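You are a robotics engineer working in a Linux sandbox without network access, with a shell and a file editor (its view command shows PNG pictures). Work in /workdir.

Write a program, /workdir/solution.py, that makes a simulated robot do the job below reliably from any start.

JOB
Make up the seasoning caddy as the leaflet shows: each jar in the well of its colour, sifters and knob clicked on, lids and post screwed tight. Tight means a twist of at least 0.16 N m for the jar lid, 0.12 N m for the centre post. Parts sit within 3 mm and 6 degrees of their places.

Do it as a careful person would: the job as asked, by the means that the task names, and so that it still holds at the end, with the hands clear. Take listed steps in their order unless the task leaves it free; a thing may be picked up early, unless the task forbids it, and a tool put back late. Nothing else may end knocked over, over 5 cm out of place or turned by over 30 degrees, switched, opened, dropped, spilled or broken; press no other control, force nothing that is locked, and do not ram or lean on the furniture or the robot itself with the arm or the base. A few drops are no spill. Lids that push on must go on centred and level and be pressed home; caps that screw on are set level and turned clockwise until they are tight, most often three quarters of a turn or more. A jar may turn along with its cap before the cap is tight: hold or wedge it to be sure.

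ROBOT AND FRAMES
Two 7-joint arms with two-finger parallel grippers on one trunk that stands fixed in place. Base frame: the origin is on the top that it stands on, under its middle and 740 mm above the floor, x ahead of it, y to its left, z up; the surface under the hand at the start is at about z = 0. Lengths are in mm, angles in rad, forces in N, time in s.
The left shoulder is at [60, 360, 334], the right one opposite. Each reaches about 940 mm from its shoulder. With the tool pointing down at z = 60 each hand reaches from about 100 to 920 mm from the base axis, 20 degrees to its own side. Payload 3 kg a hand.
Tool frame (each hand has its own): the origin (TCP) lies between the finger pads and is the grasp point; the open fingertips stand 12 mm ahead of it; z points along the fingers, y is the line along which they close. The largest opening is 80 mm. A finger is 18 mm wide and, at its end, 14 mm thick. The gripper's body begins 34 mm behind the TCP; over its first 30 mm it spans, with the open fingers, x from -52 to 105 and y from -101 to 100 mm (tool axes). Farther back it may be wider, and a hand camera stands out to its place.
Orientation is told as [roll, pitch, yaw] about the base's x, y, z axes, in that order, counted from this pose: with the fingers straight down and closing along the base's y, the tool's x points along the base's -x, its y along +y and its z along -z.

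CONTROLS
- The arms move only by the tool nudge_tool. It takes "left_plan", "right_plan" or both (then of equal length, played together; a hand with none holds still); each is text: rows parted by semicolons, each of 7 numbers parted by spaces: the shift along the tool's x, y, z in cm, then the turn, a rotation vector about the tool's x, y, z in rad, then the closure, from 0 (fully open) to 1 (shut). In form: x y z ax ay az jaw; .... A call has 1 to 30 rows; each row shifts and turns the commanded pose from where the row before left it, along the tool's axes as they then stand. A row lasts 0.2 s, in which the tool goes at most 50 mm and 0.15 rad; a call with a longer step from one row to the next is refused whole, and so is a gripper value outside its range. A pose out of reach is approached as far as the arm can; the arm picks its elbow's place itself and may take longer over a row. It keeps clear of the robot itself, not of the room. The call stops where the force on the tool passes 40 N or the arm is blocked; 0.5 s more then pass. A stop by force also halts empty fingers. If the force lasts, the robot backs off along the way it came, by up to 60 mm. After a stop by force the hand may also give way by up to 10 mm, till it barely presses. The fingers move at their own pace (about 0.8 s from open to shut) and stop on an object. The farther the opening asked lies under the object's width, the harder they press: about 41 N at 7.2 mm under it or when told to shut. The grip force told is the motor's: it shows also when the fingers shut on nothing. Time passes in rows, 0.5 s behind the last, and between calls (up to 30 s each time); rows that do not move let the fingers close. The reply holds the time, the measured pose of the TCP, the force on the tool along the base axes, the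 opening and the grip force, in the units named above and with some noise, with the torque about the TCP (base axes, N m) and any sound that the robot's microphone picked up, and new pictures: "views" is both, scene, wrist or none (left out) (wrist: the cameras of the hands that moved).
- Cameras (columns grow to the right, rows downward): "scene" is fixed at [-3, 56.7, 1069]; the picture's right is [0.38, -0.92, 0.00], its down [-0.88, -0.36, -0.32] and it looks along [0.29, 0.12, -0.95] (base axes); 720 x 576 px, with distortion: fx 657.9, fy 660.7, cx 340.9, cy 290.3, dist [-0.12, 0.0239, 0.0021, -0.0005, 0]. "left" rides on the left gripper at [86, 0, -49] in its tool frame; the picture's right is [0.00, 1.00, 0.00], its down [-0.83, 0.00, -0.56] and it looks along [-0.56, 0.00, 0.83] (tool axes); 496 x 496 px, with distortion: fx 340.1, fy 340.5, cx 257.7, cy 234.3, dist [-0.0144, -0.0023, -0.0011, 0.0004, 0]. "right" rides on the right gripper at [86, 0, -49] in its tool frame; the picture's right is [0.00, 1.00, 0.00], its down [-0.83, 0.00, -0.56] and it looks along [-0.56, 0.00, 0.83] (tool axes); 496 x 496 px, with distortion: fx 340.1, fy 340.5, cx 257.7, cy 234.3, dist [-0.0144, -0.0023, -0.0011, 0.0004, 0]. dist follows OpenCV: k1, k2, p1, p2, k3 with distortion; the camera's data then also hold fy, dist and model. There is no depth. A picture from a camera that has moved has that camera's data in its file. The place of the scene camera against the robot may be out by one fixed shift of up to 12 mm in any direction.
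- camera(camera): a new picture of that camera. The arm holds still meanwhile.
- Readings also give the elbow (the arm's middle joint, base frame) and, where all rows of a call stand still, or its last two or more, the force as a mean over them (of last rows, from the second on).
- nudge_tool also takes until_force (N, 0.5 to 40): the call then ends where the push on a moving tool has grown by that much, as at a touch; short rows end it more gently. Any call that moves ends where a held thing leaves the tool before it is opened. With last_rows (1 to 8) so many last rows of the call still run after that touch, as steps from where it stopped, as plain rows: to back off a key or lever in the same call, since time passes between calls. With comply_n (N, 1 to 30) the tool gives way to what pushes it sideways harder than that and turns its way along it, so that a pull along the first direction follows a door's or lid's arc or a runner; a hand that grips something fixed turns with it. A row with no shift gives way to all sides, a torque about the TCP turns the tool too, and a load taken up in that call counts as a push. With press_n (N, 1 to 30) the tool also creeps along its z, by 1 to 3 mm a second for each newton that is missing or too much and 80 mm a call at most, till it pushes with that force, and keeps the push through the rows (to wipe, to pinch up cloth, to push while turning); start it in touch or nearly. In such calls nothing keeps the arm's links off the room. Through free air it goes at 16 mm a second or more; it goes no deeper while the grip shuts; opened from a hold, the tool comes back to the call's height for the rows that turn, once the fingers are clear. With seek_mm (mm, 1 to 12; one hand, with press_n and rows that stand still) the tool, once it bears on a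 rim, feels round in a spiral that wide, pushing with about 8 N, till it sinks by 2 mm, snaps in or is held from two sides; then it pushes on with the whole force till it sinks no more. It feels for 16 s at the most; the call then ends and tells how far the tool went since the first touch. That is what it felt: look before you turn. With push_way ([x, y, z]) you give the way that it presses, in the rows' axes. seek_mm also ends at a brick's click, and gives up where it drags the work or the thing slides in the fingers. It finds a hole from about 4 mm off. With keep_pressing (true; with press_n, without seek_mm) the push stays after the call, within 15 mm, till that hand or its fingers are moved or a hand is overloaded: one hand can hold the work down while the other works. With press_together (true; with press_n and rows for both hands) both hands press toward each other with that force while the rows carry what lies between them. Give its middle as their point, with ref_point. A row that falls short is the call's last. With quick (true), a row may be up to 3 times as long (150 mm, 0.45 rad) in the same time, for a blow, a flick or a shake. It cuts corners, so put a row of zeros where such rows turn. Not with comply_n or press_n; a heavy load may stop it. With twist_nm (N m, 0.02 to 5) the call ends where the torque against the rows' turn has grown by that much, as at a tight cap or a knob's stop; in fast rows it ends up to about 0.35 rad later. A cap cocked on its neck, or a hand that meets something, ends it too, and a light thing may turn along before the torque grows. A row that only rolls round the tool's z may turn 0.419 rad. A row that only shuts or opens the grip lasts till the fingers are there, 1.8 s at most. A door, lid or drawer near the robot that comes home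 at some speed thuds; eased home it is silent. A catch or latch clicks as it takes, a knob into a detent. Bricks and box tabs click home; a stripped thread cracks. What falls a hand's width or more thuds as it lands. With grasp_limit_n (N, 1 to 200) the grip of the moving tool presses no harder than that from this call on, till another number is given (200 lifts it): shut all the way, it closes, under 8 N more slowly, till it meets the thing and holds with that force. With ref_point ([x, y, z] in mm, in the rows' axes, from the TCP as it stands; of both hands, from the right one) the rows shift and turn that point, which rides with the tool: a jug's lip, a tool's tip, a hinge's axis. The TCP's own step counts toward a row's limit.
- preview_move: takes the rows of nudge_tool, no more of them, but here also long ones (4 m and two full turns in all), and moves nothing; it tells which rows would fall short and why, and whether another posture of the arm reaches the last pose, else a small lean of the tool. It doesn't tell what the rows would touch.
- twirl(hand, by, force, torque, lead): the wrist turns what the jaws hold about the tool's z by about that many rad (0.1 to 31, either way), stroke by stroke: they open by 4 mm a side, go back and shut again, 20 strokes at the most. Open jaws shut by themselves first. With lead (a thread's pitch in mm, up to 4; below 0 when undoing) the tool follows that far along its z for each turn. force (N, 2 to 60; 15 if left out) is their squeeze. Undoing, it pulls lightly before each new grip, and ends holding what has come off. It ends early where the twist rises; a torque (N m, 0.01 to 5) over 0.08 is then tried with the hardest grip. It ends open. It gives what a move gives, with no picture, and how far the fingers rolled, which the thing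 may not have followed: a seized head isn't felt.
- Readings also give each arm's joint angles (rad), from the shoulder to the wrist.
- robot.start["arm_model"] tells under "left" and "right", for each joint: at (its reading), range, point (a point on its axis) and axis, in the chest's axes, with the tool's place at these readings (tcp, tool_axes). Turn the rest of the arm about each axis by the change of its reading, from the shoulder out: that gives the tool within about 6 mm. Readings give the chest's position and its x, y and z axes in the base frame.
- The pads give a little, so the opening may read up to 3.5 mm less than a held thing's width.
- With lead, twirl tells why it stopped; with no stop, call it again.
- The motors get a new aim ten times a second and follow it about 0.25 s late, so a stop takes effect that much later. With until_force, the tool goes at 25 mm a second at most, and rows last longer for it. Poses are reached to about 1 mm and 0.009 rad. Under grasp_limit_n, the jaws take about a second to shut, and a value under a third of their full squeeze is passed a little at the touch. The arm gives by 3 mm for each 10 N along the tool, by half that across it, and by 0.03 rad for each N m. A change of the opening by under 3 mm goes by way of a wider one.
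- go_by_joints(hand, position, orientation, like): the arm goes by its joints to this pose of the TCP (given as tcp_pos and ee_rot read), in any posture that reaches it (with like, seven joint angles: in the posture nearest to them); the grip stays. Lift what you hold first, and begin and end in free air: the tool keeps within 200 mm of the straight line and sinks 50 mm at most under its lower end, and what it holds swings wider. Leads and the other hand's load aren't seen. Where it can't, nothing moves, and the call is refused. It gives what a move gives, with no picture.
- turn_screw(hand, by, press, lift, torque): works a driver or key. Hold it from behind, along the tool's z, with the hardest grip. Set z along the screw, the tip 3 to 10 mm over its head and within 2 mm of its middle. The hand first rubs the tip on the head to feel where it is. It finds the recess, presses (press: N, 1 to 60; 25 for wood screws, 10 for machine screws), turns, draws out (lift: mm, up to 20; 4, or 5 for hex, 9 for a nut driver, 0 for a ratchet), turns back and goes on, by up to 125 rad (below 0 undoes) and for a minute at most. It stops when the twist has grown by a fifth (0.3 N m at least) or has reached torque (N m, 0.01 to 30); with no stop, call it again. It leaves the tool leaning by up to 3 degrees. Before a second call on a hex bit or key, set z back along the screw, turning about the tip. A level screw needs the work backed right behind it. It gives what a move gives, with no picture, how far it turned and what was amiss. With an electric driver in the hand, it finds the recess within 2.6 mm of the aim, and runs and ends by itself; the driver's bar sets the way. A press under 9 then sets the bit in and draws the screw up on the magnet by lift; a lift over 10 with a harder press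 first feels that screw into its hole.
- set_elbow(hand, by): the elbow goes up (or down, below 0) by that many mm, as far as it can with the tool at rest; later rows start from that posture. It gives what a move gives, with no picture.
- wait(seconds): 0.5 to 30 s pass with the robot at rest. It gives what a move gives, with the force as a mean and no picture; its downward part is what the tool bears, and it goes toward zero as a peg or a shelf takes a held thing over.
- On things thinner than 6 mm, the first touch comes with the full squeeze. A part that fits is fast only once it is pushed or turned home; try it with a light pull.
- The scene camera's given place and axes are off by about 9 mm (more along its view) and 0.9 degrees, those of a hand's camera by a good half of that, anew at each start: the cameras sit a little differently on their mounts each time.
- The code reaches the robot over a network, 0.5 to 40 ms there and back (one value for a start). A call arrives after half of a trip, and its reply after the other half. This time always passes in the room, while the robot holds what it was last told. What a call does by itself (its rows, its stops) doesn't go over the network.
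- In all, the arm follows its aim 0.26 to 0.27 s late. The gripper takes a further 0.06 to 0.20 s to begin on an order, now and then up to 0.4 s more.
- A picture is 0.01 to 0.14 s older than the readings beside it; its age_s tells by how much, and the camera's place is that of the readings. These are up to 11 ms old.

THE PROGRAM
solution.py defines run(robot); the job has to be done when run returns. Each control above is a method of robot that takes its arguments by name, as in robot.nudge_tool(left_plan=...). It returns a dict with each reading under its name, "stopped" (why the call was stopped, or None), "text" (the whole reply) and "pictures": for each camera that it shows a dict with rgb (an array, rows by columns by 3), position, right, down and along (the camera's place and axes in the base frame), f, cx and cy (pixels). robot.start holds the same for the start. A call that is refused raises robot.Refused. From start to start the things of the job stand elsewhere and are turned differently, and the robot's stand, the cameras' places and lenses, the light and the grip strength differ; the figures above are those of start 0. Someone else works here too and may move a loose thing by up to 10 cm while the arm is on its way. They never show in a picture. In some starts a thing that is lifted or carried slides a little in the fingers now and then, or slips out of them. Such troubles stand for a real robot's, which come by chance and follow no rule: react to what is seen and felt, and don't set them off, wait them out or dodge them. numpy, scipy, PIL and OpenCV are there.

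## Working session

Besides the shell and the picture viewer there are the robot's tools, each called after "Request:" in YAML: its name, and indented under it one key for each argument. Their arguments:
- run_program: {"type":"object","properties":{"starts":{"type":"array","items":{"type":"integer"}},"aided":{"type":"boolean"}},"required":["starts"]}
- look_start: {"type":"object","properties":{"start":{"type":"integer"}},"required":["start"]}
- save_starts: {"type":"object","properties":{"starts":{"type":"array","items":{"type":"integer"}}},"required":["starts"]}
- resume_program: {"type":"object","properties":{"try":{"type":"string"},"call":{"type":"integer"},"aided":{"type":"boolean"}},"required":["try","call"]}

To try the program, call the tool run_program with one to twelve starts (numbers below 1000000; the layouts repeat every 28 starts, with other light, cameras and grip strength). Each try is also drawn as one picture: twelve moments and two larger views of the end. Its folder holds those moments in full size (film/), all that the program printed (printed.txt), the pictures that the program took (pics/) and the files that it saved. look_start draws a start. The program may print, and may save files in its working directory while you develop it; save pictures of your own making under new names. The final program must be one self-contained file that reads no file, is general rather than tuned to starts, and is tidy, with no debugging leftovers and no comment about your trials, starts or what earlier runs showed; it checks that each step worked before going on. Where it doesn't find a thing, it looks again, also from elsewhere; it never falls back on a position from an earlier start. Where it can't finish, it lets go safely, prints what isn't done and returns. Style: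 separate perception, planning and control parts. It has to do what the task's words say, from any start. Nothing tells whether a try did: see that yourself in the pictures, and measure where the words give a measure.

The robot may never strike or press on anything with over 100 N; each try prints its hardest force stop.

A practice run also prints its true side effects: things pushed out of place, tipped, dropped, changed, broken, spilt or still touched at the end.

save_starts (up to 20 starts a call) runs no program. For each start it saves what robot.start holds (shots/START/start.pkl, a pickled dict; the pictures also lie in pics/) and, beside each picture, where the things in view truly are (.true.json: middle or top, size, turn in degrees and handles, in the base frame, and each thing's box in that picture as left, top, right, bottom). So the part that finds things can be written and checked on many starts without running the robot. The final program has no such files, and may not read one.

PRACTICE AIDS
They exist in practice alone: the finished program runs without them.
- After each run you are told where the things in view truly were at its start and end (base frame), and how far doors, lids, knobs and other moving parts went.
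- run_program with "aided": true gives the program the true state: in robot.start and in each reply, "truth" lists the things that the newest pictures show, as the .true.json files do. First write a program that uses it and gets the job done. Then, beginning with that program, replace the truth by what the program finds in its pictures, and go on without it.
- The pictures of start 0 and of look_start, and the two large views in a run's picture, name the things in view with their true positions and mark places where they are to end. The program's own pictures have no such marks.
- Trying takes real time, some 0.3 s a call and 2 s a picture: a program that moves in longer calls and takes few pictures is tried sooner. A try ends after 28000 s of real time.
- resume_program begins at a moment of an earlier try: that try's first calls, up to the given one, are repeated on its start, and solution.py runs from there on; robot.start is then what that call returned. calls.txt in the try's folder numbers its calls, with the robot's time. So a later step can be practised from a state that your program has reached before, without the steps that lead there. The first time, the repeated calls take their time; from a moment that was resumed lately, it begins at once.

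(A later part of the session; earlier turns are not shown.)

```bash
cd /workdir; cat src/s2d_parts.py src/s2e_scene.py
```

```text
# ======================================================================================================
# Perception: finding the parts
# ======================================================================================================

ANY_WAY = np.diag([5, 5, 4, 0.15, 0.15, 0.15])
SLIDING = np.diag([4, 4, 0.1, 0, 0, 0.1])
FROM_AFAR, FROM_CLOSE = (4, 3, 3, 2, 2), (10, 7, 5, 3, 2, 2)     # pixels within which edges are sought


def resting_ways(name, tumbled):
    """The turns in which a loose part may lie, in groups that look alike; upright comes first.

    A lid or sifter lies otherwise only if it has tumbled.
    """
    kind = name.split()[-1]
    ways = [rot_z(np.arange(3 if SHAPES[name].square else 1) * np.pi / 6)]
    lying = rot_z(np.arange(20) * TURN / 20) @ rot_y(np.pi / 2)
    if kind in ("jar", "post"):
        ways.append(lying)
    if kind == "knob":
        ways += [rot_x([np.pi]), *lying[::2, None]]
    if kind in ("lid", "sifter") and tumbled:
        ways += [rot_x([np.pi])] + [lying[:10], lying[10:]] * (kind == "lid")
    return ways


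def likely_places(name, sights, cells, expected):
    """Where in a plan of cells (rows, columns, xyz) the colours of a part show; clear and near places first."""
    material, heights = {"sifter": ("white", [12]), "lid": ("black", [20]), "knob": ("brown", [18]),
                         "post": ("brown", [16, 70]), "caddy": ("purple", [20])}.get(
        name, (name.split()[0], [25, 52]))
    peaks = []
    for height in heights:
        points = cells.reshape(-1, 3) + UP * height
        total, seen = np.zeros((2, len(points)))
        for view, depth in sights:
            values, shown = sample(view, depth, place(inverse(view.pose), points), evidence(view, material))
            total += (1 + values) * shown
            seen += shown
        plan = ndimage.gaussian_filter((total / (seen + 0.5)).reshape(cells.shape[:2]), 1.0)
        best = (plan == ndimage.maximum_filter(plan, 9)) & (plan > 0.55)
        peaks += zip(plan[best], cells[best, :2])
    places = []
    for _, cell in sorted(peaks, key=lambda peak: length(peak[1] - expected[:2]) / 700 - peak[0]):
        if all(length(cell - other) > 22 for other in places):
            places.append(cell)
    return places


def in_sight(point, sights, most):
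    """The nearest of the sights that show a point."""
    seen = [place(inverse(view.pose), point[None]) for view, _ in sights]
    order = sorted(range(len(sights)), key=lambda index: length(seen[index][0]))
    return [sights[i] for i in order if sights[i][0].shows(seen[i] * 0.85, sights[i][1])[1][0]][:most]


def is_close(view, part):
    return length(view.pose[:3, 3] - part.middle) < 330


def search_pose(name, starts, sights, floors, rng):
    """The pose of a loose part, near one of the starts, that its colours support best."""
    shape = SHAPES[name]
    centre = shift(UP * shape.height / 2)

    def drop(poses, heights=floors):
        lowest = (poses[:, 2, :3] @ (shape.cloud[::2] - centre[:3, 3]).T).min(1) + poses[:, 2, 3]
        return shift((np.clip(lowest, min(heights), max(heights)) - lowest)[:, None] * UP) @ poses

    def score(poses):
        return colour_score(shape, poses @ inverse(centre), sights)[0]

    rocking, starts = 0.04 if name == "post" else 0.1, drop(starts @ centre, floors[:1])
    return climb(score, starts, [5, 5, 4, rocking, rocking, 0.15], rng, drop)[0] @ inverse(centre)


def grade(part, sights, spread, reaches):
    """Fits a part to its edges.  Returns how well edges and colours bear it out: above 0 it is there.

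    The edges in the hollow of an upturned cap are faint, so it gets an allowance.
    """
    support = fit_edges({part: sights}, {part: spread}, reaches=reaches)[part]
    names = [name for name in SHAPES if name.endswith(part.kind)]
    scores = {name: colour_score(SHAPES[name], part.pose[None], sights) for name in names}
    (score,), (area,) = scores[part.name]
    mistaken = any(other > score + 0.1 * area for (other,), _ in scores.values())
    return support + 0.6 * score / (area + 300) - 0.58 - mistaken + 0.12 * (part.upturned and part.shape.bore > 0)


def best_fit(name, poses, sights, spread, reaches):
    """The best of the fits that begin at these poses: its grade and the part."""
    parts = [Part(name, pose) for pose in poses]
    return max(((grade(part, sights, spread, reaches), part) for part in parts), key=lambda fit: fit[0])


def face_up(part):
    """Of the directions (base axes) in which a part's flat faces look, the one that is nearest to up."""
    axes = part.pose[:3, :3].T if part.shape.square else part.pose[:3, 2:3].T
    return max(np.r_[axes, -axes], key=lambda axis: axis[2])


def levelled(part, floor, ray):
    """The pose of a part laid flat on a floor; its middle moves along a ray."""
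    flat = about(part.middle, turned_onto(face_up(part), UP)) @ part.pose
    return shift(ray * (floor - place(flat, part.shape.cloud)[:, 2].min()) / ray[2]) @ flat


def at_rest(part):
    """The pose in which a part ends that is let go on a level floor."""
    return part.pose if part.lies else levelled(part, part.floor, UP)


def settle(part, floors, reaches):
    """Fits a loose part to its sights, flat on one of the floors unless it clearly leans.  Returns its grade.

    The round knob hardly shows a lean, so at a board's edge it is never taken to be level.
    """
    ray = part.middle - part.sights[0][0].pose[:3, 3]
    rises = [0] + [floor - part.floor for floor in floors if abs(floor - part.floor) > 2]
    value, free = best_fit(part.name, [shift(ray * rise / ray[2]) @ part.pose for rise in rises], part.sights,
                           ANY_WAY, reaches)
    slant, ball = np.arccos(min(face_up(free)[2], 1)), part.kind == "knob"
    if slant < 0.6 and not (ball and len(floors) > 1):
        level = best_fit(part.name, [levelled(free, floor, ray) for floor in floors], part.sights, SLIDING,
                         reaches[-4:])
        if slant < (0.6 if ball else 0.2 if len(floors) == 1 else 0.07) or level[0] > value - 0.06:
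            value, free = level
    part.pose = free.pose
    return value


def identify(name, spot, sights, floors, tumbled, rng):
    """The best fit of a loose part of this name near a spot: its grade and the part."""
    sights, fits = in_sight(np.r_[spot, 25], sights, 6), [(-np.inf, None)]
    for way, turns in enumerate(resting_ways(name, tumbled) if sights else []):
        along = np.arange(-48, 49, 16) if name == "post" and way else [0]
        aside = np.arange(-24, 25, 8) if name.endswith("jar") else [-8, 0, 8]
        starts = (turns[:, None] @ shift(grid([0], [0], along) - UP * SHAPES[name].height / 2)).reshape(-1, 4, 4)
        starts = shift(grid(aside, aside, [0]) + [*spot, 0])[:, None] @ starts
        part = Part(name, search_pose(name, starts.reshape(-1, 4, 4), sights, floors, rng), sights)
        value = settle(part, floors, FROM_CLOSE if is_close(sights[0][0], part) else FROM_AFAR)
        fits.append((value - 0.05 * bool(way), part))
    return max(fits, key=lambda fit: fit[0])


def search_caddy(starts, members, sights, rng):
    """The caddy's pose that the colours support best; `members` pairs shapes with their poses in its frame."""
    def score(poses):
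        return sum(colour_score(shape, poses @ offset, sights)[0] for shape, offset in members)

    rough = np.concatenate([score(chunk) for chunk in np.array_split(starts, len(starts) // 500 + 1)])
    return climb(score, starts[np.argsort(-rough)[:12]], [6, 6, 0, 0, 0, 0.1], rng, rounds=7)[0]


# ======================================================================================================
# Perception: all that is known of the scene
# ======================================================================================================

NEAR_WALLS = np.array([700.0, 540.0, -1300.0])      # back, left, right: counted as walls till more table is seen
IN_FINGERS = np.diag([2.5, 0.3, 2.5, 0.015, 0.08, 0.015])


class Scene:
    """The table, the parts and the other things on it."""

    def __init__(self, robot_balls, rng):
        self.rng, self.table, self.parts = rng, TableMap(), []
        taken = (robot_balls[:, :2] + robot_balls[:, 3:]).max(0) + 20
        self.walls = self.near_walls = np.r_[np.maximum(NEAR_WALLS[:2], taken), NEAR_WALLS[2]]
        self.floor = self.table.heights()
        self.leaflets = self.clutter = np.zeros((0, 3))

    @property
    def caddy(self):
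        return next((part for part in self.parts if part.name == "caddy"), None)

    def lacking(self, name):
        return NEEDED[name] - sum(part.name == name for part in self.parts)

    def loose(self, name):
        return [part for part in self.parts if part.name == name and not part.base]

    def open_seats(self, kind):
        return [seat for seat in seats_for(kind, self.parts)
                if not any(part.name == seat.name and part.base is seat.base for part in self.parts)]

    def pile(self, part):
        """A part and all that is mounted on it, from the bottom up."""
        return sorted((other for other in self.parts if part in other.stack()), key=lambda other: len(other.stack()))

    def slack_parts(self):
        return [part for part in self.parts if part.slack]

    def points(self, without=()):
        """Points on everything that stands on the table."""
        return np.concatenate([self.leaflets, self.clutter] + [p.cloud() for p in self.parts if p not in without])

    def sights(self, views, without=()):
        balls = np.concatenate([np.zeros((0, 4))] + [part.balls() for part in self.parts if part not in without])
        return [(view, view.depth_with(balls)) for view in views]

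    def over_caddy(self, points, inset=0.0):
        return length(points[..., :2] - self.caddy.pose[:2, 3]) < self.caddy.shape.half_width - inset

    def floors_near(self, point, reach=32):
        """The heights on which a loose part may stand about here, the likeliest first."""
        if self.over_caddy(point):
            return np.array([CADDY_TOP] if self.over_caddy(point, 60) else [CADDY_TOP, WELL_FLOOR])
        return np.unique(self.table.lookup(self.floor, point[:2] + reach * grid([-1, 0, 1], [-1, 0, 1])))

    def free_spots(self, without=()):
        """Middles of level, empty patches of the table, and how far the nearest thing is from each."""
        (back, left, right), cells, patch = self.table.extent(), self.table.cells[:, :2], np.ones((11, 11))
        seen = ndimage.binary_erosion(ndimage.binary_closing(self.table.floors() >= 0, patch), patch)
        level = ndimage.minimum_filter(self.floor, 11) == ndimage.maximum_filter(self.floor, 11)
        inside = ((cells > [100, right + 100]) & (cells < [back - 130, left - 130])).all(1)
        spots = np.c_[cells, self.floor.ravel()][(seen & level).ravel() & inside]
        return spots, cKDTree(np.r_[self.points(without), STAND][:, :2]).query(spots[:, :2])[0]

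    def move(self, part, pose):
        """Gives a part a new pose; what is mounted on it goes along."""
        motion = pose @ inverse(part.pose)
        for other in self.pile(part):
            other.pose = motion @ other.pose

    def map_table(self, views):
        """Takes the cameras' colour casts, the table's plan and its walls from these views."""
        for cached in (colour_features, background, evidence, floor_shares):
            cached.cache_clear()
        for camera in {view.camera for view in views}:
            camera.cast = colour_cast([view for view in views if view.camera is camera])
        self.table = TableMap()
        for view in views:
            self.table.add(view, view.fixed_depth)
        self.walls = np.r_[np.maximum(self.near_walls[:2], self.table.extent()[:2]), NEAR_WALLS[2]]
        self.floor = self.table.heights()

    def map_leaflets(self, views):
        poses = find_leaflets(views, self.table.extent(), self.rng)
        self.leaflets = np.concatenate([np.zeros((0, 3))] + [leaflet_points(pose) for pose in poses])
        for view in views:
            view.fixed_depth = view.depth_with(balls_at(self.leaflets, 8))

    def map_clutter(self, views):
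        self.clutter = find_clutter(self.sights(views), self.table.extent())
        self._clear_clutter(self.parts)

    def _clear_clutter(self, parts):
        """Forgets the clutter that these parts account for."""
        for part in parts:
            self.clutter = self.clutter[cKDTree(part.cloud()[:, :2]).query(self.clutter[:, :2])[0] > 24]

    def _cells(self, around, reach):
        back, left, right = self.table.extent()
        low, high = np.array([-60, right]), np.array([back, left])
        if around is not None:
            low, high = np.maximum(low, around[:2] - reach), np.minimum(high, around[:2] + reach)
        xs, ys = (np.arange(first, max(last, first + 12), 6) for first, last in zip(low, high))
        cells = grid(xs, ys, [0]).reshape(len(xs), -1, 3)
        if self.caddy:
            cells[self.over_caddy(cells, 4), 2] = CADDY_TOP - BOARD / 2
        return cells

    def find_caddy(self, views):
        """Looks for the caddy anywhere in these views; tells whether it is there."""
        sights, best = self.sights(views), (0.0, None)
        for spot in likely_places("caddy", sights, self._cells(None, 0), np.array([300, 0]))[:8]:
            starts = shift(np.r_[spot, 0]) @ rot_z(np.arange(36) * TURN / 36) @ inverse(well_pose("purple"))
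            starts[:, 2, 3], near = 0, in_sight(np.r_[spot, 25], sights, 6)
            caddy = Part("caddy", search_caddy(starts, [(SHAPES["caddy"], np.eye(4))], near, self.rng), near)
            best = max(best, (grade(caddy, near, SLIDING, FROM_AFAR), caddy), key=lambda fit: fit[0])
        self.parts += [best[1]] if best[1] else []
        return best[1] is not None

    def refind_caddy(self, views, reach):
        """Looks for the caddy, with its jars, within `reach` of its last place; tells whether it is there."""
        caddy = self.caddy
        jars = [part for part in self.parts if part.base is caddy and part.kind == "jar"]
        members = [(part.shape, inverse(caddy.pose) @ part.pose) for part in [caddy] + jars]
        steps = np.arange(-reach, reach + 1, 12)
        x, y, yaw = grid(steps, steps, np.linspace(-1, 1, 7) * reach / 200).T
        sights = self.sights(views, self.pile(caddy))
        self.move(caddy, search_caddy(shift(np.c_[x, y, 0 * x]) @ caddy.pose @ rot_z(yaw), members, sights, self.rng))
        caddy.sights = self.sights(views, [caddy])
        fitted = Part("caddy", caddy.pose)
        value = grade(fitted, caddy.sights, SLIDING, FROM_CLOSE)
        self.move(caddy, fitted.pose)
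        return value > 0

    def has_room_for(self, part):
        """Whether a loose part can be where it was fitted."""
        on_leaflet = (length(self.leaflets[:, :2] - part.middle[:2]) < 8).any()
        return not (on_leaflet or under_stand(part.middle) or any(overlap(part, other) for other in self.parts))

    def find(self, name, views, around=None, reach=0.0, tumbled=True):
        """Looks for the lacking loose parts of a name, anywhere or within `reach` of a place.

        The farther from the caddy something lies, the better it has to match to count as a part of its kit.
        """
        sights, fits, lacking = self.sights(views), [], self.lacking(name)
        expected = self.caddy.middle if around is None else around
        for spot in likely_places(name, sights, self._cells(around, reach), expected)[:lacking + 9]:
            if sum(value > 0.5 for value, _ in fits) >= lacking:
                break
            value, part = identify(name, spot, sights, self.floors_near(spot), tumbled, self.rng)
            if part and self.has_room_for(part):
                value -= max(0, length(part.middle - self.caddy.middle) - 620) / 400
                rivals = [fit for fit in fits if overlap(part, fit[1])]
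                if all(value > fit[0] for fit in rivals):
                    fits = [fit for fit in fits if fit not in rivals] + [(value, part)]
        found = [part for value, part in sorted(fits, key=lambda fit: -fit[0])[:lacking] if value > 0.15]
        self.parts += found
        self._clear_clutter(found)
        return found

    def confirm(self, part, view):
        """Whether a close view shows a part about where it is believed to be; if so it refines the pose.

        A loose part has to match the better, the less the view is backed by earlier ones.  A loose cap may
        turn out to be the other way up.
        """
        sights, fixed = self.sights([view], part.stack()[:-1] or [part]), part.base or part is self.caddy
        floors, flipped = self.floors_near(part.middle), part.pose @ shift(UP * part.shape.height) @ rot_x(np.pi)

        def fit(trial, reaches):
            return grade(trial, trial.sights, SLIDING, reaches) if fixed else settle(trial, floors, reaches)

        trial, rival = (Part(part.name, pose, sights) for pose in (part.pose, flipped))
        value = fit(trial, FROM_CLOSE)
        if part.shape.bore and not fixed and (better := fit(rival, FROM_CLOSE)) > value + 0.03:
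            part.pose, trial, value = flipped, rival, better
        change = length(trial.middle - part.middle)
        backed = sum(is_close(earlier, part) for earlier, _ in part.sights) > 1 and change < 5
        needed = 0 if fixed or backed else 0.5 if change > 3 or part.kind == "knob" else 0.2
        if value < needed - 0.2 * (trial.upturned and part.kind == "sifter"):
            return False
        if part.sights and change < (1.5 if fixed else 5):
            trial.sights = sights + part.sights[:3]
            fit(trial, FROM_AFAR)
        if not part.shape.square and part is not self.caddy:
            trial.pose[:3, :3] = (turned_onto(part.pose[:3, 2], trial.pose[:3, 2]) @ part.pose)[:3, :3]
        part.sights = trial.sights
        self.move(part, trial.pose)
        return True

    def is_gone(self, part, views):
        """Whether all of these views clearly fail to show a mounted part in its place."""
        return all(grade(Part(part.name, part.pose), [sight], SLIDING, FROM_CLOSE) < -0.12
                   for sight in self.sights(views, part.stack()[:-1]))

    def calibrate(self, views, cameras):
        """Refines how the cameras sit, together with the places of the level parts."""
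        parts = [part for part in self.parts if part.stands and part.kind in ("caddy", "sifter", "lid")]
        for part in parts:
            part.sights = in_sight(part.middle, self.sights(views, [part]), 8)
        for _ in range(2):
            fit_edges({part: part.sights for part in parts}, {part: SLIDING for part in parts}, cameras)
        for part in self.parts:
            if part is not self.caddy:
                part.sights = in_sight(part.middle, self.sights(views, [part]), 5) or part.sights
                settle(part, self.floors_near(part.middle), FROM_AFAR)


def overlap(part, other):
    """Whether two fits claim the same room."""
    return other.shape.contains(place(inverse(other.pose), part.cloud()), 2).mean() > 0.1 or (
        length(part.middle - other.middle) < 20)


def held_pose(name, pose, view, tool, may_have_slid=True):
    """Where a view shows a part that was last held at this pose; both poses are in the tool frame.

    If it isn't clearly there, it may have slid down between the pads or swung round them.
    """
    spread, fits = np.kron(np.eye(2), tool[:3, :3]) @ IN_FINGERS, []
    down = unit(-tool[2, :3] * [1, 0, 1])
    for slide, swing in product(np.arange(0, SHAPES[name].height / 3 + 4, 5), (0, 0.25, -0.25)):
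        part = Part(name, tool @ rot_y(swing) @ shift(slide * down) @ pose)
        support = fit_edges({part: [(view, view.fixed_depth)]}, {part: spread}, reaches=FROM_CLOSE)[part]
        fits.append((support - 0.15 * bool(fits), inverse(tool) @ part.pose))
        if fits[0][0] > 0.75 or not may_have_slid:
            break
    return max(fits, key=lambda fit: fit[0])[1]
```

```bash
cd /workdir; cat src/s4a_look.py src/s4b_plan.py src/s5_rig.py
```

```text
def plan_look(room, mount, target, distance, near, opening, seen_from=(), pitches=(0, 0.3, 0.6, 0.9, 1.2),
              floor=60.0, steep=0.3):
    """Postures (best first, with costs) from which the hand's camera shows the target, if possible anew."""
    yaw, pitch = grid(np.arange(24) * TURN / 24, pitches).T
    turn = rot_z(yaw) @ rot_y(pitch) @ TOOL_DOWN
    ray = (turn @ mount)[:, :3, :3] @ unit(np.array([0, -0.06, 1]))
    eyes = target - distance * ray
    tools = shift(eyes - (turn @ mount)[:, :3, 3]) @ turn
    lowest = carry_balls(tools, hand_balls(opening)) @ [0, 0, 1, -1]
    usable = np.flatnonzero((lowest.min(1) > floor) & (room.hand_gap(tools, opening) > 22)
                            & room.sight(eyes, target, 62))
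    cost, joints = room.best_postures(tools[usable], near)
    cost += steep * np.arccos(-ray[usable, 2])
    for eye in seen_from:
        cost += 6 * np.maximum(0, 0.8 - np.arccos(np.clip(ray[usable] @ unit(target - eye), -1, 1)))
    return [(cost[i], joints[i]) for i in np.argsort(cost)[:4] if np.isfinite(cost[i])]


def plan_rest(room):
    """Postures in which an arm is out of the other's way: high, drawn in, turned to its own side."""
    side = np.sign(room.arm.shoulder[1])
    bearing = side * np.radians(np.arange(80, -21, -10))
    tools = shift(room.arm.shoulder * [1, 1, 0]) @ rot_z(bearing) @ shift([340, 0, 470]) @ TOOL_DOWN
    cost, joints = room.best_postures(tools)
    free = np.isfinite(cost) & (room.hand_gap(tools, 80) > 30)
    return list(joints[free][:3])




# ======================================================================================================
# Planning: grasps, and which part goes where next
# ======================================================================================================

WIDTH = {"jar": 43.6, "sifter": 38.0, "lid": 46.0, "post": 21.3, "knob": 37.2}          # between the pads
OPENING = {kind: width + 15 for kind, width in WIDTH.items()}
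GRASP_HEIGHTS = {"jar": (70, 50, 30), "sifter": (14,), "lid": (15,), "post": (112, 80, 45), "knob": (19,)}
APPROACH, HOVER = 55.0, 42.0                # the hand comes from so far along its fingers; a load from so high
UPRIGHT_REACH = (312.0, 755.0)              # from a shoulder's axis, where the hand works well pointing down


class Grasp(NamedTuple):
    """A way to hold a part across its y axis: the TCP's z in its frame, the hand's tilt, the TCP's x."""
    height: float
    tilt: float
    aside: float = 0.0

    @property
    def tool(self):
        return shift([self.aside, 0, self.height]) @ rot_y(self.tilt) @ TOOL_DOWN


@lru_cache
def grasps_of(name, style):
    """The grasps of a part that leave it clear of the gripper's body.

    Styles: "fitting" for its seat; "wide" and "low" to stand it up; "across" to leave it lying; "foot" if it
    is upside down.  Low grasps may be off the middle.
    """
    kind = name.split()[-1]
    shape, heights = SHAPES[name], GRASP_HEIGHTS[kind]
    heights, tilts = {
        "fitting": (heights[:1], np.array([0] if kind in ("sifter", "lid") else [0, 1, -1, 2, -2]) * 0.2),
        "wide": (heights[:1], np.arange(-5, 6) * 0.2),
        "low": (heights, np.arange(-8, 9) * 0.15),
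        "across": (heights, [way * (np.pi / 2 + 0.3 * step) for way in (1, -1) for step in range(-3, 4)]),
        "foot": ([shape.height - heights[0]], np.pi + np.arange(-4, 5) * 0.2)}[style]
    asides = np.array([0, 1, -1] if style == "low" else [0]) * (12.0 if shape.square else 6.0)
    grasps = [Grasp(*way) for way in product(heights, tilts, asides)]
    return [grasp for grasp in grasps if place(inverse(grasp.tool), shape.cloud)[:, 2].min() > -31]


def opening_for(part):
    """How wide the fingers come to a part; a lying jar may be rolled on to a corner."""
    return OPENING[part.kind] + 7 * (part.lies and part.shape.square)


def fingertips(tools, opening):
    return place(tools, grid([-9, 9], np.array([-12, 0, 0, 12]) + np.array([-1, -1, 1, 1]) * opening / 2, [12]))


def clear_of_floor(tools, part):
    """Tool poses lifted until the open fingertips stay above what the part lies on."""
    lowest = fingertips(tools, opening_for(part))[..., 2].min(-1)
    return shift(np.maximum(0, max(part.floor, 0) + 1 - lowest)[..., None] * UP) @ tools


def beyond_reach(points, hands=HANDS):
    """By how much places lie outside the rings in which the hands work pointing down, or in the other arm's lee."""
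    beyond = []
    for hand in hands:
        reach, other = (spot[..., :2] - SHOULDER[hand][:2] for spot in (points, SHOULDER[other_hand(hand)]))
        radius = length(reach)
        passing = length(reach * np.clip(reach @ other / radius ** 2, 0, 1)[..., None] - other)
        beyond.append(np.max([UPRIGHT_REACH[0] - radius, radius - UPRIGHT_REACH[1], 275 - passing], 0))
    return np.maximum(0, np.min(beyond, 0))


@dataclass(eq=False)
class Hold:
    """One hand at a part that rests somewhere."""
    hand: str
    grasp: Grasp
    pose: np.ndarray            # the part's, turned by its symmetry to suit the grasp
    tool: np.ndarray
    joints: np.ndarray
    approach: np.ndarray        # the posture drawn back along the fingers
    exit: list                  # the shifts that take the part out of its place
    hover: np.ndarray           # the posture at their end
    cost: float

    def cost_after(self, other):
        return self.cost + 0.2 * abs(self.joints - other.joints).max()


@dataclass(eq=False)
class Move:
    """A part to pick up, and where it is to go: a seat, a spot on the table, or (with no puts) the other hand."""
    part: Part
    pick: Hold
    puts: list = ()             # the holds that would do at the goal, the best first
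    seat: Seat = None

    @property
    def cost(self):
        return self.pick.cost + sum(put.cost_after(self.pick) for put in self.puts[:1])


def cheapest(options):
    return min(options, key=lambda option: option.cost, default=None)


def paired(part, picks, puts, seat=None):
    moves = [Move(part, pick, sorted((put for put in puts if put.grasp == pick.grasp),
                                     key=lambda put: put.cost_after(pick)), seat) for pick in picks]
    return [move for move in moves if move.puts]


def way_out(room, joints, tool, part, cramped):
    """The shifts that free a gripped part, and the posture at their end; a cramped one may first go aside."""
    rise = HOVER * UP
    asides = place(rot_z(np.arange(8) * TURN / 8), np.array([[55, 0, BOARD + 2]]))[:, 0] if cramped else []
    for shifts in [[rise]] + [[aside, rise] for aside in sorted(asides, key=lambda aside: aside @ tool[:3, 2])]:
        motions = np.eye(4)[None]
        for offset in shifts:
            motions = np.concatenate([motions, straight(motions[-1], offset)])
        gaps = room.gap(carry_balls(motions, part.balls()))
        if gaps.min() > min(gaps[0] - 3, 0):
            path = room.free_path(joints, motions[1:] @ tool, WIDTH[part.kind])
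            if len(path) == len(motions) - 1:
                return shifts, path[-1]
    return None


def fingertip_poses(points):
    """Tool poses, turned and tilted in many ways, that have the lowest edge of the shut fingers at these points."""
    yaw, tilt = grid(np.arange(16) * TURN / 16, [0, 0.3, 0.6, 0.8, 1.0]).T
    turns = rot_z(yaw) @ rot_y(tilt) @ TOOL_DOWN @ shift(-np.c_[-9 * np.sign(tilt), 0 * tilt, 12 + 0 * tilt])
    return (shift(points)[:, None] @ turns).reshape(-1, 4, 4)


def pushing_poses(part, way, floor):
    """Tool poses from which the shut fingers, and they alone, meet a part when they go this way."""
    cloud, across = part.cloud(), np.cross(UP, way)
    ahead, beside = np.array([way, across]) @ (cloud - part.middle).T
    level = np.r_[part.middle[:2], floor + min(part.shape.height / 3, 8)]
    asides = [-16, 0, 16] if part.lies and part.shape.square else [0]
    tips = [level + (ahead[abs(beside - aside) < 8].min() - back) * way + aside * across
            for aside, back in product(asides, (8, 16, 24))]
    tools = fingertip_poses(np.array(tips))
    balls = carry_balls(shift(14 * way) @ tools, hand_balls(0))
    gaps = cKDTree(cloud).query(balls[..., :3], distance_upper_bound=40)[0] - balls[..., 3]
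    return tools[(gaps[:, :len(HAND_BALLS)].min(1) > 0) & (gaps[:, len(HAND_BALLS):].min(1) < -3)]


def dragging_poses(part, way):
    """Tool poses from which the shut fingers, let down on a low part, take it along this way.

    They bear on a flat top, or reach over the crest of a lying post.
    """
    axis, above = part.pose[:3, 2], np.r_[part.middle[:2], part.cloud()[:, 2].max() + 5]
    if part.kind == "post" and part.lies and abs(axis @ way) < 0.5:
        tools = fingertip_poses(above - 6 * (way + UP) + np.outer([0, -20, 20], axis))
        return tools[(tools[:, :3, 2] @ way < -0.5) & (abs(tools[:, :3, 1] @ axis) > 0.88)]
    offsets = {"lid": [0], "sifter": [0], "jar": [0, -20, 12] if part.lies else []}.get(part.kind, [])
    tools = fingertip_poses(above + np.outer(offsets, axis))
    return tools[tools[:, 2, 2] > -0.99]


class Planner:
    """Chooses holds and moves for one arm at a time; the other one waits in its rest posture."""

    def __init__(self, scene, joints_of):
        self.scene, self.joints_of = scene, joints_of
        self.rest = dict.fromkeys(HANDS)
        self.barred = {hand: [] for hand in HANDS}      # postures that have not worked out

    def room(self, hand, without=(), other_joints=None, cramped=None):
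        """The room for one arm.  It has smaller margins round a cramped part, and no wall where that lies."""
        other_joints = self.rest[other_hand(hand)] if other_joints is None else other_joints
        walls, margins = self.scene.walls, ()
        if cramped:
            walls = np.r_[np.maximum(walls[:2], cramped.cloud()[:, :2].max(0)) + 9, walls[2]]
            margins = (8, self.scene.floors_near(cramped.middle, 110).max())
        return Room(hand, self.scene.points(without), walls, other_joints, self.barred[hand], *margins)

    def holds(self, hand, part, grasps, without, near=None, each=2, cramped=False):
        """The best ways, `each` for every grasp, in which a hand can be at a part and take it away.

        A cramped jar may be met askew.
        """
        if length(part.middle - SHOULDER[hand]) > 1020:
            return []
        room, opening = self.room(hand, without, cramped=cramped and part), opening_for(part)
        if part.shape.square:
            ways = grid(np.arange(4) * TURN / 4, [0, 0.3, -0.3] if cramped else [0], range(len(grasps)))
        else:
            level_y = np.arctan2(part.pose[2, 1], part.pose[2, 0])
            ways = grid(level_y + np.arange(24) * TURN / 24, [0], range(len(grasps)))
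        turns, skews, indices = ways[:, 0], ways[:, 1], ways[:, 2].astype(int)
        poses = part.pose @ rot_z(turns)
        exact = poses @ rot_z(skews) @ np.array([grasp.tool for grasp in grasps])[indices]
        tools = clear_of_floor(exact, part)
        lift = (tools - exact)[:, 2, 3]
        usable = np.flatnonzero((lift < (4.5 if part.kind == "sifter" else 8)) & (tools[:, 2, 2] < -0.35))
        gaps = room.hand_gap(tools[usable, None] @ shift(-UP * np.linspace(0, APPROACH, 4)[:, None]), opening).min(1)
        usable, gaps = usable[gaps > 1.5], gaps[gaps > 1.5]
        tips = fingertips(tools, opening)
        on_board = tips[..., 2] < self.scene.table.lookup(ndimage.maximum_filter(self.scene.floor, 3), tips)
        costs, postures = room.best_postures(tools[usable], near)
        _, tilts, asides = np.array(grasps)[indices].T
        unsure = 6 * on_board.mean(1) + lift / 4 + 10 * abs(skews) + 3 * (asides != 0)
        unsure += 20 * abs(tilts) * (part.floor > CADDY_TOP - 5)
        costs += np.maximum(0, 14 - gaps) / 4 + (unsure + 5 * (1 + tools[:, 2, 2]) + 8 * abs(tools[:, 2, 1]))[usable]
        found = []
        for cost, joints, i in sorted(zip(costs, postures, usable), key=lambda option: option[0]):
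            grasp, tool = grasps[indices[i]], tools[i]
            if np.isfinite(cost) and sum(hold.grasp == grasp for hold in found) < each and len(found) < 16:
                back = room.free_path(joints, straight(tool, -APPROACH * tool[:3, 2]), opening)
                out = len(back) == 4 and way_out(room, joints, tool, part, cramped)
                if out:
                    found.append(Hold(hand, grasp, poses[i], tool, joints, back[-1], *out, cost + len(out[0])))
        return found

    def picks(self, hand, part, style, ignoring=(), **manner):
        without = self.scene.pile(part) + list(ignoring)
        return self.holds(hand, part, grasps_of(part.name, style), without, self.joints_of(hand), **manner)

    def seat_holds(self, hand, seat):
        return self.holds(hand, Part(seat.name, seat.pose), grasps_of(seat.name, "fitting"), seat.base.stack(), each=4)

    def middle_in_reach(self):
        """Whether a hand that points straight down can fit the post."""
        seat, = seats_for("post", self.scene.parts)
        return any(hold.grasp.tilt == 0 for hand in HANDS for hold in self.seat_holds(hand, seat))

    def direct_moves(self, part, puts, ignoring=()):
        """The moves of a level part straight to a seat; `puts` maps a hand and a seat to its holds there."""
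        moves = []
        for hand in HANDS if part.stands else ():
            seats = [seat for other, seat in puts if other == hand and seat.name == part.name]
            picks = self.picks(hand, part, "fitting", ignoring, each=3) if seats else []
            moves += [move for seat in seats for move in paired(part, picks, puts[hand, seat], seat)]
        return moves

    def spots(self, part, hand, room_needed, shunned):
        """Free spots, the handiest first, where a hand may leave a part."""
        spots, room = self.scene.free_spots([part])
        cost = (beyond_reach(spots, [hand]) / 60 + beyond_reach(spots) / 20 - np.minimum(room, 110) / 40
                + length(spots - part.middle) / 500 + np.maximum(0, spots[:, 0] - 450) / 100
                + np.maximum(0, 290 - length(spots - shunned[:, None])).sum(0) / 50)
        usable = (room > room_needed) & (beyond_reach(spots) < 30)
        chosen = []
        for spot in spots[usable][np.argsort(cost[usable])]:
            if len(chosen) < 14 and all(length(spot - other) > 90 for other in chosen):
                chosen.append(spot)
        return chosen

    def table_holds(self, hand, part, grasps, useful=lambda there: True, upright=True, shunned=()):
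        """Holds that leave a part on a free spot of the table where it is of use; upright, or leaning as it does.

        A squat part is left leaning so little that it rights itself.
        """
        poses = rot_z(np.arange(3 if part.shape.square else 1) * np.pi / 6)
        if not upright:
            squat = part.shape.height < 50 and not part.upturned
            left = Part(part.name, rot_y(min(lean(part.pose), 0.55))) if squat else part
            poses = rot_z(np.arange(8) * TURN / 8) @ shift(-np.r_[left.middle[:2], left.floor]) @ left.pose
< truncated lines 289-337 >
...e best move of a loose part towards one of these seats, or None.  Those on the caddy come first."""
        loose = [part for name in sorted({seat.name for _, seat in puts}) for part in self.scene.loose(name)]
        in_the_way = [part for part in loose if self.scene.over_caddy(part.middle)]
        return self.move_of(in_the_way, puts) or self.move_of([p for p in loose if p not in in_the_way], puts)

    def move_of(self, parts, puts):
        """The best move of one of these parts: to a seat, else to a better spot, else that of a neighbour."""
        move = cheapest([move for part in parts for move in self.direct_moves(part, puts)])
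        for part in parts:
            move = move or self.relocation(part, partial(self.direct_moves, puts=puts, ignoring=[part]))
        for part in parts:
            move = move or self.clearance(part)
        return move

    def ways_off(self, part):
        """Free ways over the table, as rows of motions, that take a part out of its corner; the best first."""
        room, ways = self.room(HANDS[0], [part], cramped=part), []
        style = "across" if part.lies else "foot" if part.upturned else "wide"
        for angle in np.arange(16) * TURN / 16:
            motions = shift(np.arange(0, 166, 15)[:, None] * [np.cos(angle), np.sin(angle), 0])
            floors = self.scene.table.lookup(self.scene.floor, place(motions, part.cloud())).max(1)
            gaps, middles = room.gap(carry_balls(motions, part.balls())), place(motions, part.middle[None])[:, 0]
            free = (floors <= floors[0]) & (gaps > min(gaps[0] - 3, 15)) & (middles[:, 0] > min(middles[0, 0] - 1, 40))
            openness = np.minimum(STAND_TREE.query(middles)[0], (room.walls[:2] - middles[:, :2]).min(1) + 60)
            for end in {min(end, np.argmin(np.r_[free, False]) - 1) for end in (4, 7, 11)} - {-1, 0, 1}:
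                there = Part(part.name, motions[end] @ part.pose)
                in_reach = any(self.picks(hand, there, style, [part], each=1) for hand in HANDS)
                ways.append((openness[end] - openness[0] + in_reach * (200 - 8 * end), motions[:end + 1]))
        return [motions for worth, motions in sorted(ways, key=lambda way: -way[0]) if worth > 25]

    def shove(self, part):
        """A hold from which the shut fingers can drag or push a part that no hand can grip out of its corner."""
        floor = self.scene.floors_near(part.middle, 60).max()
        rooms = {hand: [self.room(hand, without, cramped=part) for without in ([part], ())] for hand in HANDS}
        ways = self.ways_off(part)
        for motions, drag in [*product(ways, [True]), *product(ways, [False])]:
            holds, offset = [], motions[-1, :3, 3]
            poses = dragging_poses(part, unit(offset)) if drag else pushing_poses(part, unit(offset), floor)
            for hand, (room, beside) in rooms.items():
                tools = poses[(beside.hand_gap(poses, 0) > 2.5) & (room.hand_gap(motions[-1] @ poses, 0) > 2.5)]
                costs, postures = beside.best_postures(tools, self.joints_of(hand))
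                costs += 12 * abs(tools[:, 2, 2] + 0.9)
                for i in np.argsort(costs)[:min(np.isfinite(costs).sum(), 6)]:
                    back = straight(np.eye(4), -APPROACH * tools[i, :3, 2])
                    before = beside.free_path(postures[i], back @ tools[i], 0)
                    after = room.free_path(postures[i], np.concatenate([motions, back @ motions[-1]]) @ tools[i], 0)
                    if len(before) == 4 and len(after) == len(motions) + 4:
                        holds.append(Hold(hand, None, part.pose, tools[i], postures[i], before[-1], [offset],
                                          after[-1], costs[i]))
            if holds:
                return cheapest(holds)
        return None

    def handover(self, giver, name, grasp):
        """Where the other hand can take a part that is held by its foot: the postures of giver and taker."""
        taker, opening = other_hand(giver), OPENING[name.split()[-1]]
        x, y, z, yaw, slant, roll = self.scene.rng.uniform([260, -260, 380, -1.1, -0.5, 0],
                                                           [520, 100, 560, 1.1, 0.5, TURN], (2500, 6)).T
        towards_taker = rot_z(yaw) @ rot_x(np.sign(SHOULDER[giver][1]) * np.pi / 2 + slant)
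        poses = shift(np.c_[x, y, z]) @ towards_taker @ rot_z(roll)
        tools = {giver: poses @ grasp, taker: poses @ rot_z(np.pi / 2) @ grasps_of(name, "fitting")[0].tool}
        rooms = {hand: Room(hand, self.scene.points(), self.scene.walls, None, self.barred[hand]) for hand in HANDS}
        costs, joints = zip(*[rooms[hand].best_postures(tools[hand]) for hand in (giver, taker)])
        for i in np.argsort(sum(costs))[:min(np.isfinite(sum(costs)).sum(), 60)]:
            tool, beside_giver = tools[taker][i], self.room(taker, (), joints[0][i])
            path = rooms[taker].free_path(joints[1][i], straight(tool, -90 * tool[:3, 2]), opening)
            if len(path) == 4 and beside_giver.arm_gap(path[-1]) > 0:
                return joints[0][i], path[-1]
        raise Trouble(f"the hands cannot meet to turn the {name} over")

    def free_turn(self, hand, part, way):
        """How far the hand can turn about a mounted part's axis from where it is, clockwise if `way` is -1."""
        room, joints = self.room(hand, part.stack()), self.joints_of(hand)
        tools = about(part.middle, rot_z(way * np.arange(1, 31) * 0.1)) @ room.arm.tool(joints)
        return max(0.1 * len(room.free_path(joints, tools, OPENING[part.kind] + 5)) - 0.1, 0)

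    def caddy_shifts(self):
        """Straight shifts of the caddy through free room that bring its middle within reach, and no shift."""
        scene, centre = self.scene, self.scene.caddy.pose[:2, 3]
        things = np.r_[scene.points(scene.pile(scene.caddy)), STAND]
        tree = cKDTree(np.r_[things[things[:, 2] < 120], scene.table.cells[scene.floor.ravel() > 0]][:, :2])
        shifts = grid(np.arange(-120, 121, 8), np.arange(-120, 121, 8))
        gaps = tree.query(centre + np.linspace(0, 1, 6)[:, None, None] * shifts)[0] - scene.caddy.shape.half_width
        free = gaps.min(0) > min(gaps[0, 0] - 1, 8)
        cost = beyond_reach(centre + shifts) + length(shifts) / 5 + np.maximum(0, 20 - gaps[-1]) / 2
        return [np.zeros(3)] + [np.r_[offset, 0] for offset in shifts[free][np.argsort(cost[free])[:7:3]]]

    def caddy_move(self, seats):
        """A way to turn and shift the caddy, by a jar without a lid, so that more of these seats come in reach.

        Returns the jar, the hold on it and the motions (base frame) to go through, or None.
        """
        caddy, places = self.scene.caddy, np.array([seat.pose[:3, 3] for seat in seats])
        places = np.r_[places, [caddy.pose[:3, 3]] * 2]
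        carried = self.scene.pile(caddy)
        lidded = [part.stack()[-2] for part in carried if part.kind == "lid"]

        def worth(motions):
            beyond = beyond_reach(place(motions, places))
            return (beyond == 0).sum(-1) - np.minimum(beyond, 150).sum(-1) / 400

        ways = []
        for offset, way in product(self.caddy_shifts(), (1, -1)):
            turns = about(caddy.pose[:3, 3] + offset, rot_z(way * np.arange(0.1, 3.5, 0.1))) @ shift(offset)
            motions = np.concatenate([straight(np.eye(4), offset, int(length(offset) / 10) + 1), turns])
            idle = length(place(motions, places) - places).max(1) < 30
            ways.append((motions, np.where(idle, -np.inf, worth(motions) - np.arange(len(motions)) / 100)))
        best, option = worth(np.eye(4)) - 0.05, None
        for hand, jar in product(HANDS, [part for part in carried if part.kind == "jar" and part not in lidded]):
            room = self.room(hand, carried)
            for hold, (motions, values) in product(self.picks(hand, jar, "fitting", each=4), ways):
                values = values - hold.cost / 30
                if values.max() > best:
                    path = room.free_path(hold.joints, motions[:values.argmax() + 1] @ hold.tool, OPENING["jar"])
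                    for end in np.argsort(-values[:len(path)])[:4]:
                        tool = motions[end] @ hold.tool
                        away = room.free_path(path[end], straight(tool, -APPROACH * tool[:3, 2]), OPENING["jar"])
                        if values[end] > best and len(away) == 4:
                            best, option = values[end], (jar, hold, motions[:end + 1])
        return option


# ======================================================================================================
# Control: the robot's calls
# ======================================================================================================

class Refusal(Trouble):
    """The robot turned a call down; nothing has moved."""


class Bump(Trouble):
    """An arm has met something on its way."""


class Rig:
    """The robot's controls, with its latest readings."""

    def __init__(self, robot):
        self.robot, self.state = robot, robot.start
        self.jaw = {hand: min(max(1 - self.opening(hand) / 80, 0), 1) for hand in HANDS}
        self.sounds = []

    def tool(self, hand):
        return pose_from_reading(self.state[hand + "_tcp_pos"], self.state[hand + "_ee_rot"])

    def joints(self, hand):
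        return np.array(self.state[hand + "_joint angles"])

    def opening(self, hand):
        return self.state[hand + "_opening"]

    def torque(self, hand):
        """The twist that works against a clockwise turn of the hand, seen from above."""
        return max(self.state[hand + "_torque"][2], 0.0)

    def holds(self, hand):
        """Whether there is anything between the shut fingers."""
        return self.jaw[hand] == 1 and self.opening(hand) > 8

    def grips(self, hand, kind, askew=False):
        """Whether the shut fingers are as far apart as a part of this kind is wide, or as a jar is askew."""
        excess = self.opening(hand) - WIDTH[kind]
        return self.holds(hand) and -3.5 < excess < (14.5 if askew and kind == "jar" else 3.5)

    def distance(self, hand, tool):
        """How far the tool is from a pose; a turn counts as it shows 50 mm from the TCP."""
        return max(length((self.tool(hand) - tool)[:3, 3]), 50 * angle_between(self.tool(hand), tool))

    def balls(self, hand):
        """Balls that fill an arm, its hand and its fingers."""
        return np.concatenate([ARMS[hand].balls(self.joints(hand))[0],
                               carry_balls(self.tool(hand), hand_balls(self.opening(hand)))])

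    def _call(self, control, **arguments):
        try:
            reply = getattr(self.robot, control)(**arguments)
        except self.robot.Refused as refusal:
            raise Refusal(f"{control} was refused: {refusal}") from None
        if "left_tcp_pos" in reply:
            self.state = reply
        if reply.get("heard"):
            self.sounds.append(str(reply["heard"]))
        return reply

    def picture(self, hand):
        return self._call("camera", camera=hand)["pictures"][hand]

    def wait(self):
        self._call("wait", seconds=1.0)

    def glide(self, hand, joints, tool=None):
        """Goes by the joints to a posture, or to a tool pose in the posture nearest to it."""
        tool = ARMS[hand].tool(joints) if tool is None else tool
        reply = self._call("go_by_joints", hand=hand, position=tool[:3, 3].tolist(),
                           orientation=angles_of(tool).tolist(), like=np.asarray(joints).tolist())
        if any(word in str(reply["stopped"]) for word in ("force", "blocked")):
            raise Bump(f"the {hand} arm met something")
        if reply["stopped"] or self.distance(hand, tool) > 6:
            raise Trouble(f"the {hand} arm did not arrive: {reply['stopped']}")

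    def trim(self, hand, tool, within=0.6):
        """Goes a short way to a tool pose; by the joints, which is the more exact, if the robot will."""
        try:
            for _ in range(2):
                if self.distance(hand, tool) > within:
                    self.glide(hand, self.joints(hand), tool)
        except Refusal:
            if self.sweep(hand, [(tool, 3)], until_force=8):
                raise Trouble(f"the {hand} hand met something") from None

    def nudge(self, hand, steps, **options):
        """Plays steps (poses relative to the tool), in as few calls as may be; tells why, if one was stopped."""
        rows = [" ".join(f"{number:.5f}" for number in (*(untwist(step) / [10, 10, 10, 1, 1, 1]), self.jaw[hand]))
                for step in steps]
        for first in range(0, len(rows), 30):
            reply = self._call("nudge_tool", **{hand + "_plan": "; ".join(rows[first:first + 30])}, **options)
            if reply["stopped"]:
                return str(reply["stopped"])
        return ""

    def sweep(self, hand, legs, **options):
        """Goes straight from pose to pose; each comes with its pace in mm per row."""
        here, steps = self.tool(hand), []
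        for goal, pace in legs:
            change = untwist(inverse(here) @ goal)
            rows = int(max(length(change[:3]) / pace, length(change[3:]) / min(pace / 100, 0.14))) + 1
            between = twist(np.linspace(0, 1, rows + 1)[:, None] * change)
            here, steps = goal, steps + list(inverse(between[:-1]) @ between[1:])
        stopped = self.nudge(hand, steps, **options)
        if not stopped and self.distance(hand, here) > 10:
            raise Trouble(f"the {hand} arm fell short of its aim")
        return stopped

    def slide(self, hand, offset, pace=12.0, **options):
        """Shifts the tool by an offset given in base axes."""
        return self.sweep(hand, [(shift(offset) @ self.tool(hand), pace)], **options)

    def turn(self, hand, centre, angle, pace, **options):
        """Turns the tool about the upright line through a point, by `pace` rad per row."""
        rows, tool = int(abs(angle) / pace - 1e-6) + 1, self.tool(hand)
        return self.nudge(hand, [inverse(tool) @ about(centre, rot_z(angle / rows)) @ tool] * rows, **options)

    def roll(self, hand, angle):
        """Turns the tool briskly about its own axis."""
        rows = int(abs(angle) / 0.38) + 1
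        self.nudge(hand, [rot_z(angle / rows)] * rows)

    def pressing(self, hand, force):
        """The options that make a move push straight down with a force."""
        return {"press_n": force, "push_way": (-self.tool(hand)[2, :3]).tolist()}

    def feel_in(self, hand, force):
        """Pushes down and feels round for a way in."""
        self.nudge(hand, [np.eye(4)] * 3, seek_mm=4, **self.pressing(hand, force))

    def set_opening(self, hand, opening):
        jaw = min(max(1 - opening / 80, 0), 1)
        if jaw != self.jaw[hand] or opening and abs(self.opening(hand) - opening) > 3:
            self.jaw[hand] = jaw
            self.nudge(hand, [np.eye(4)])
```

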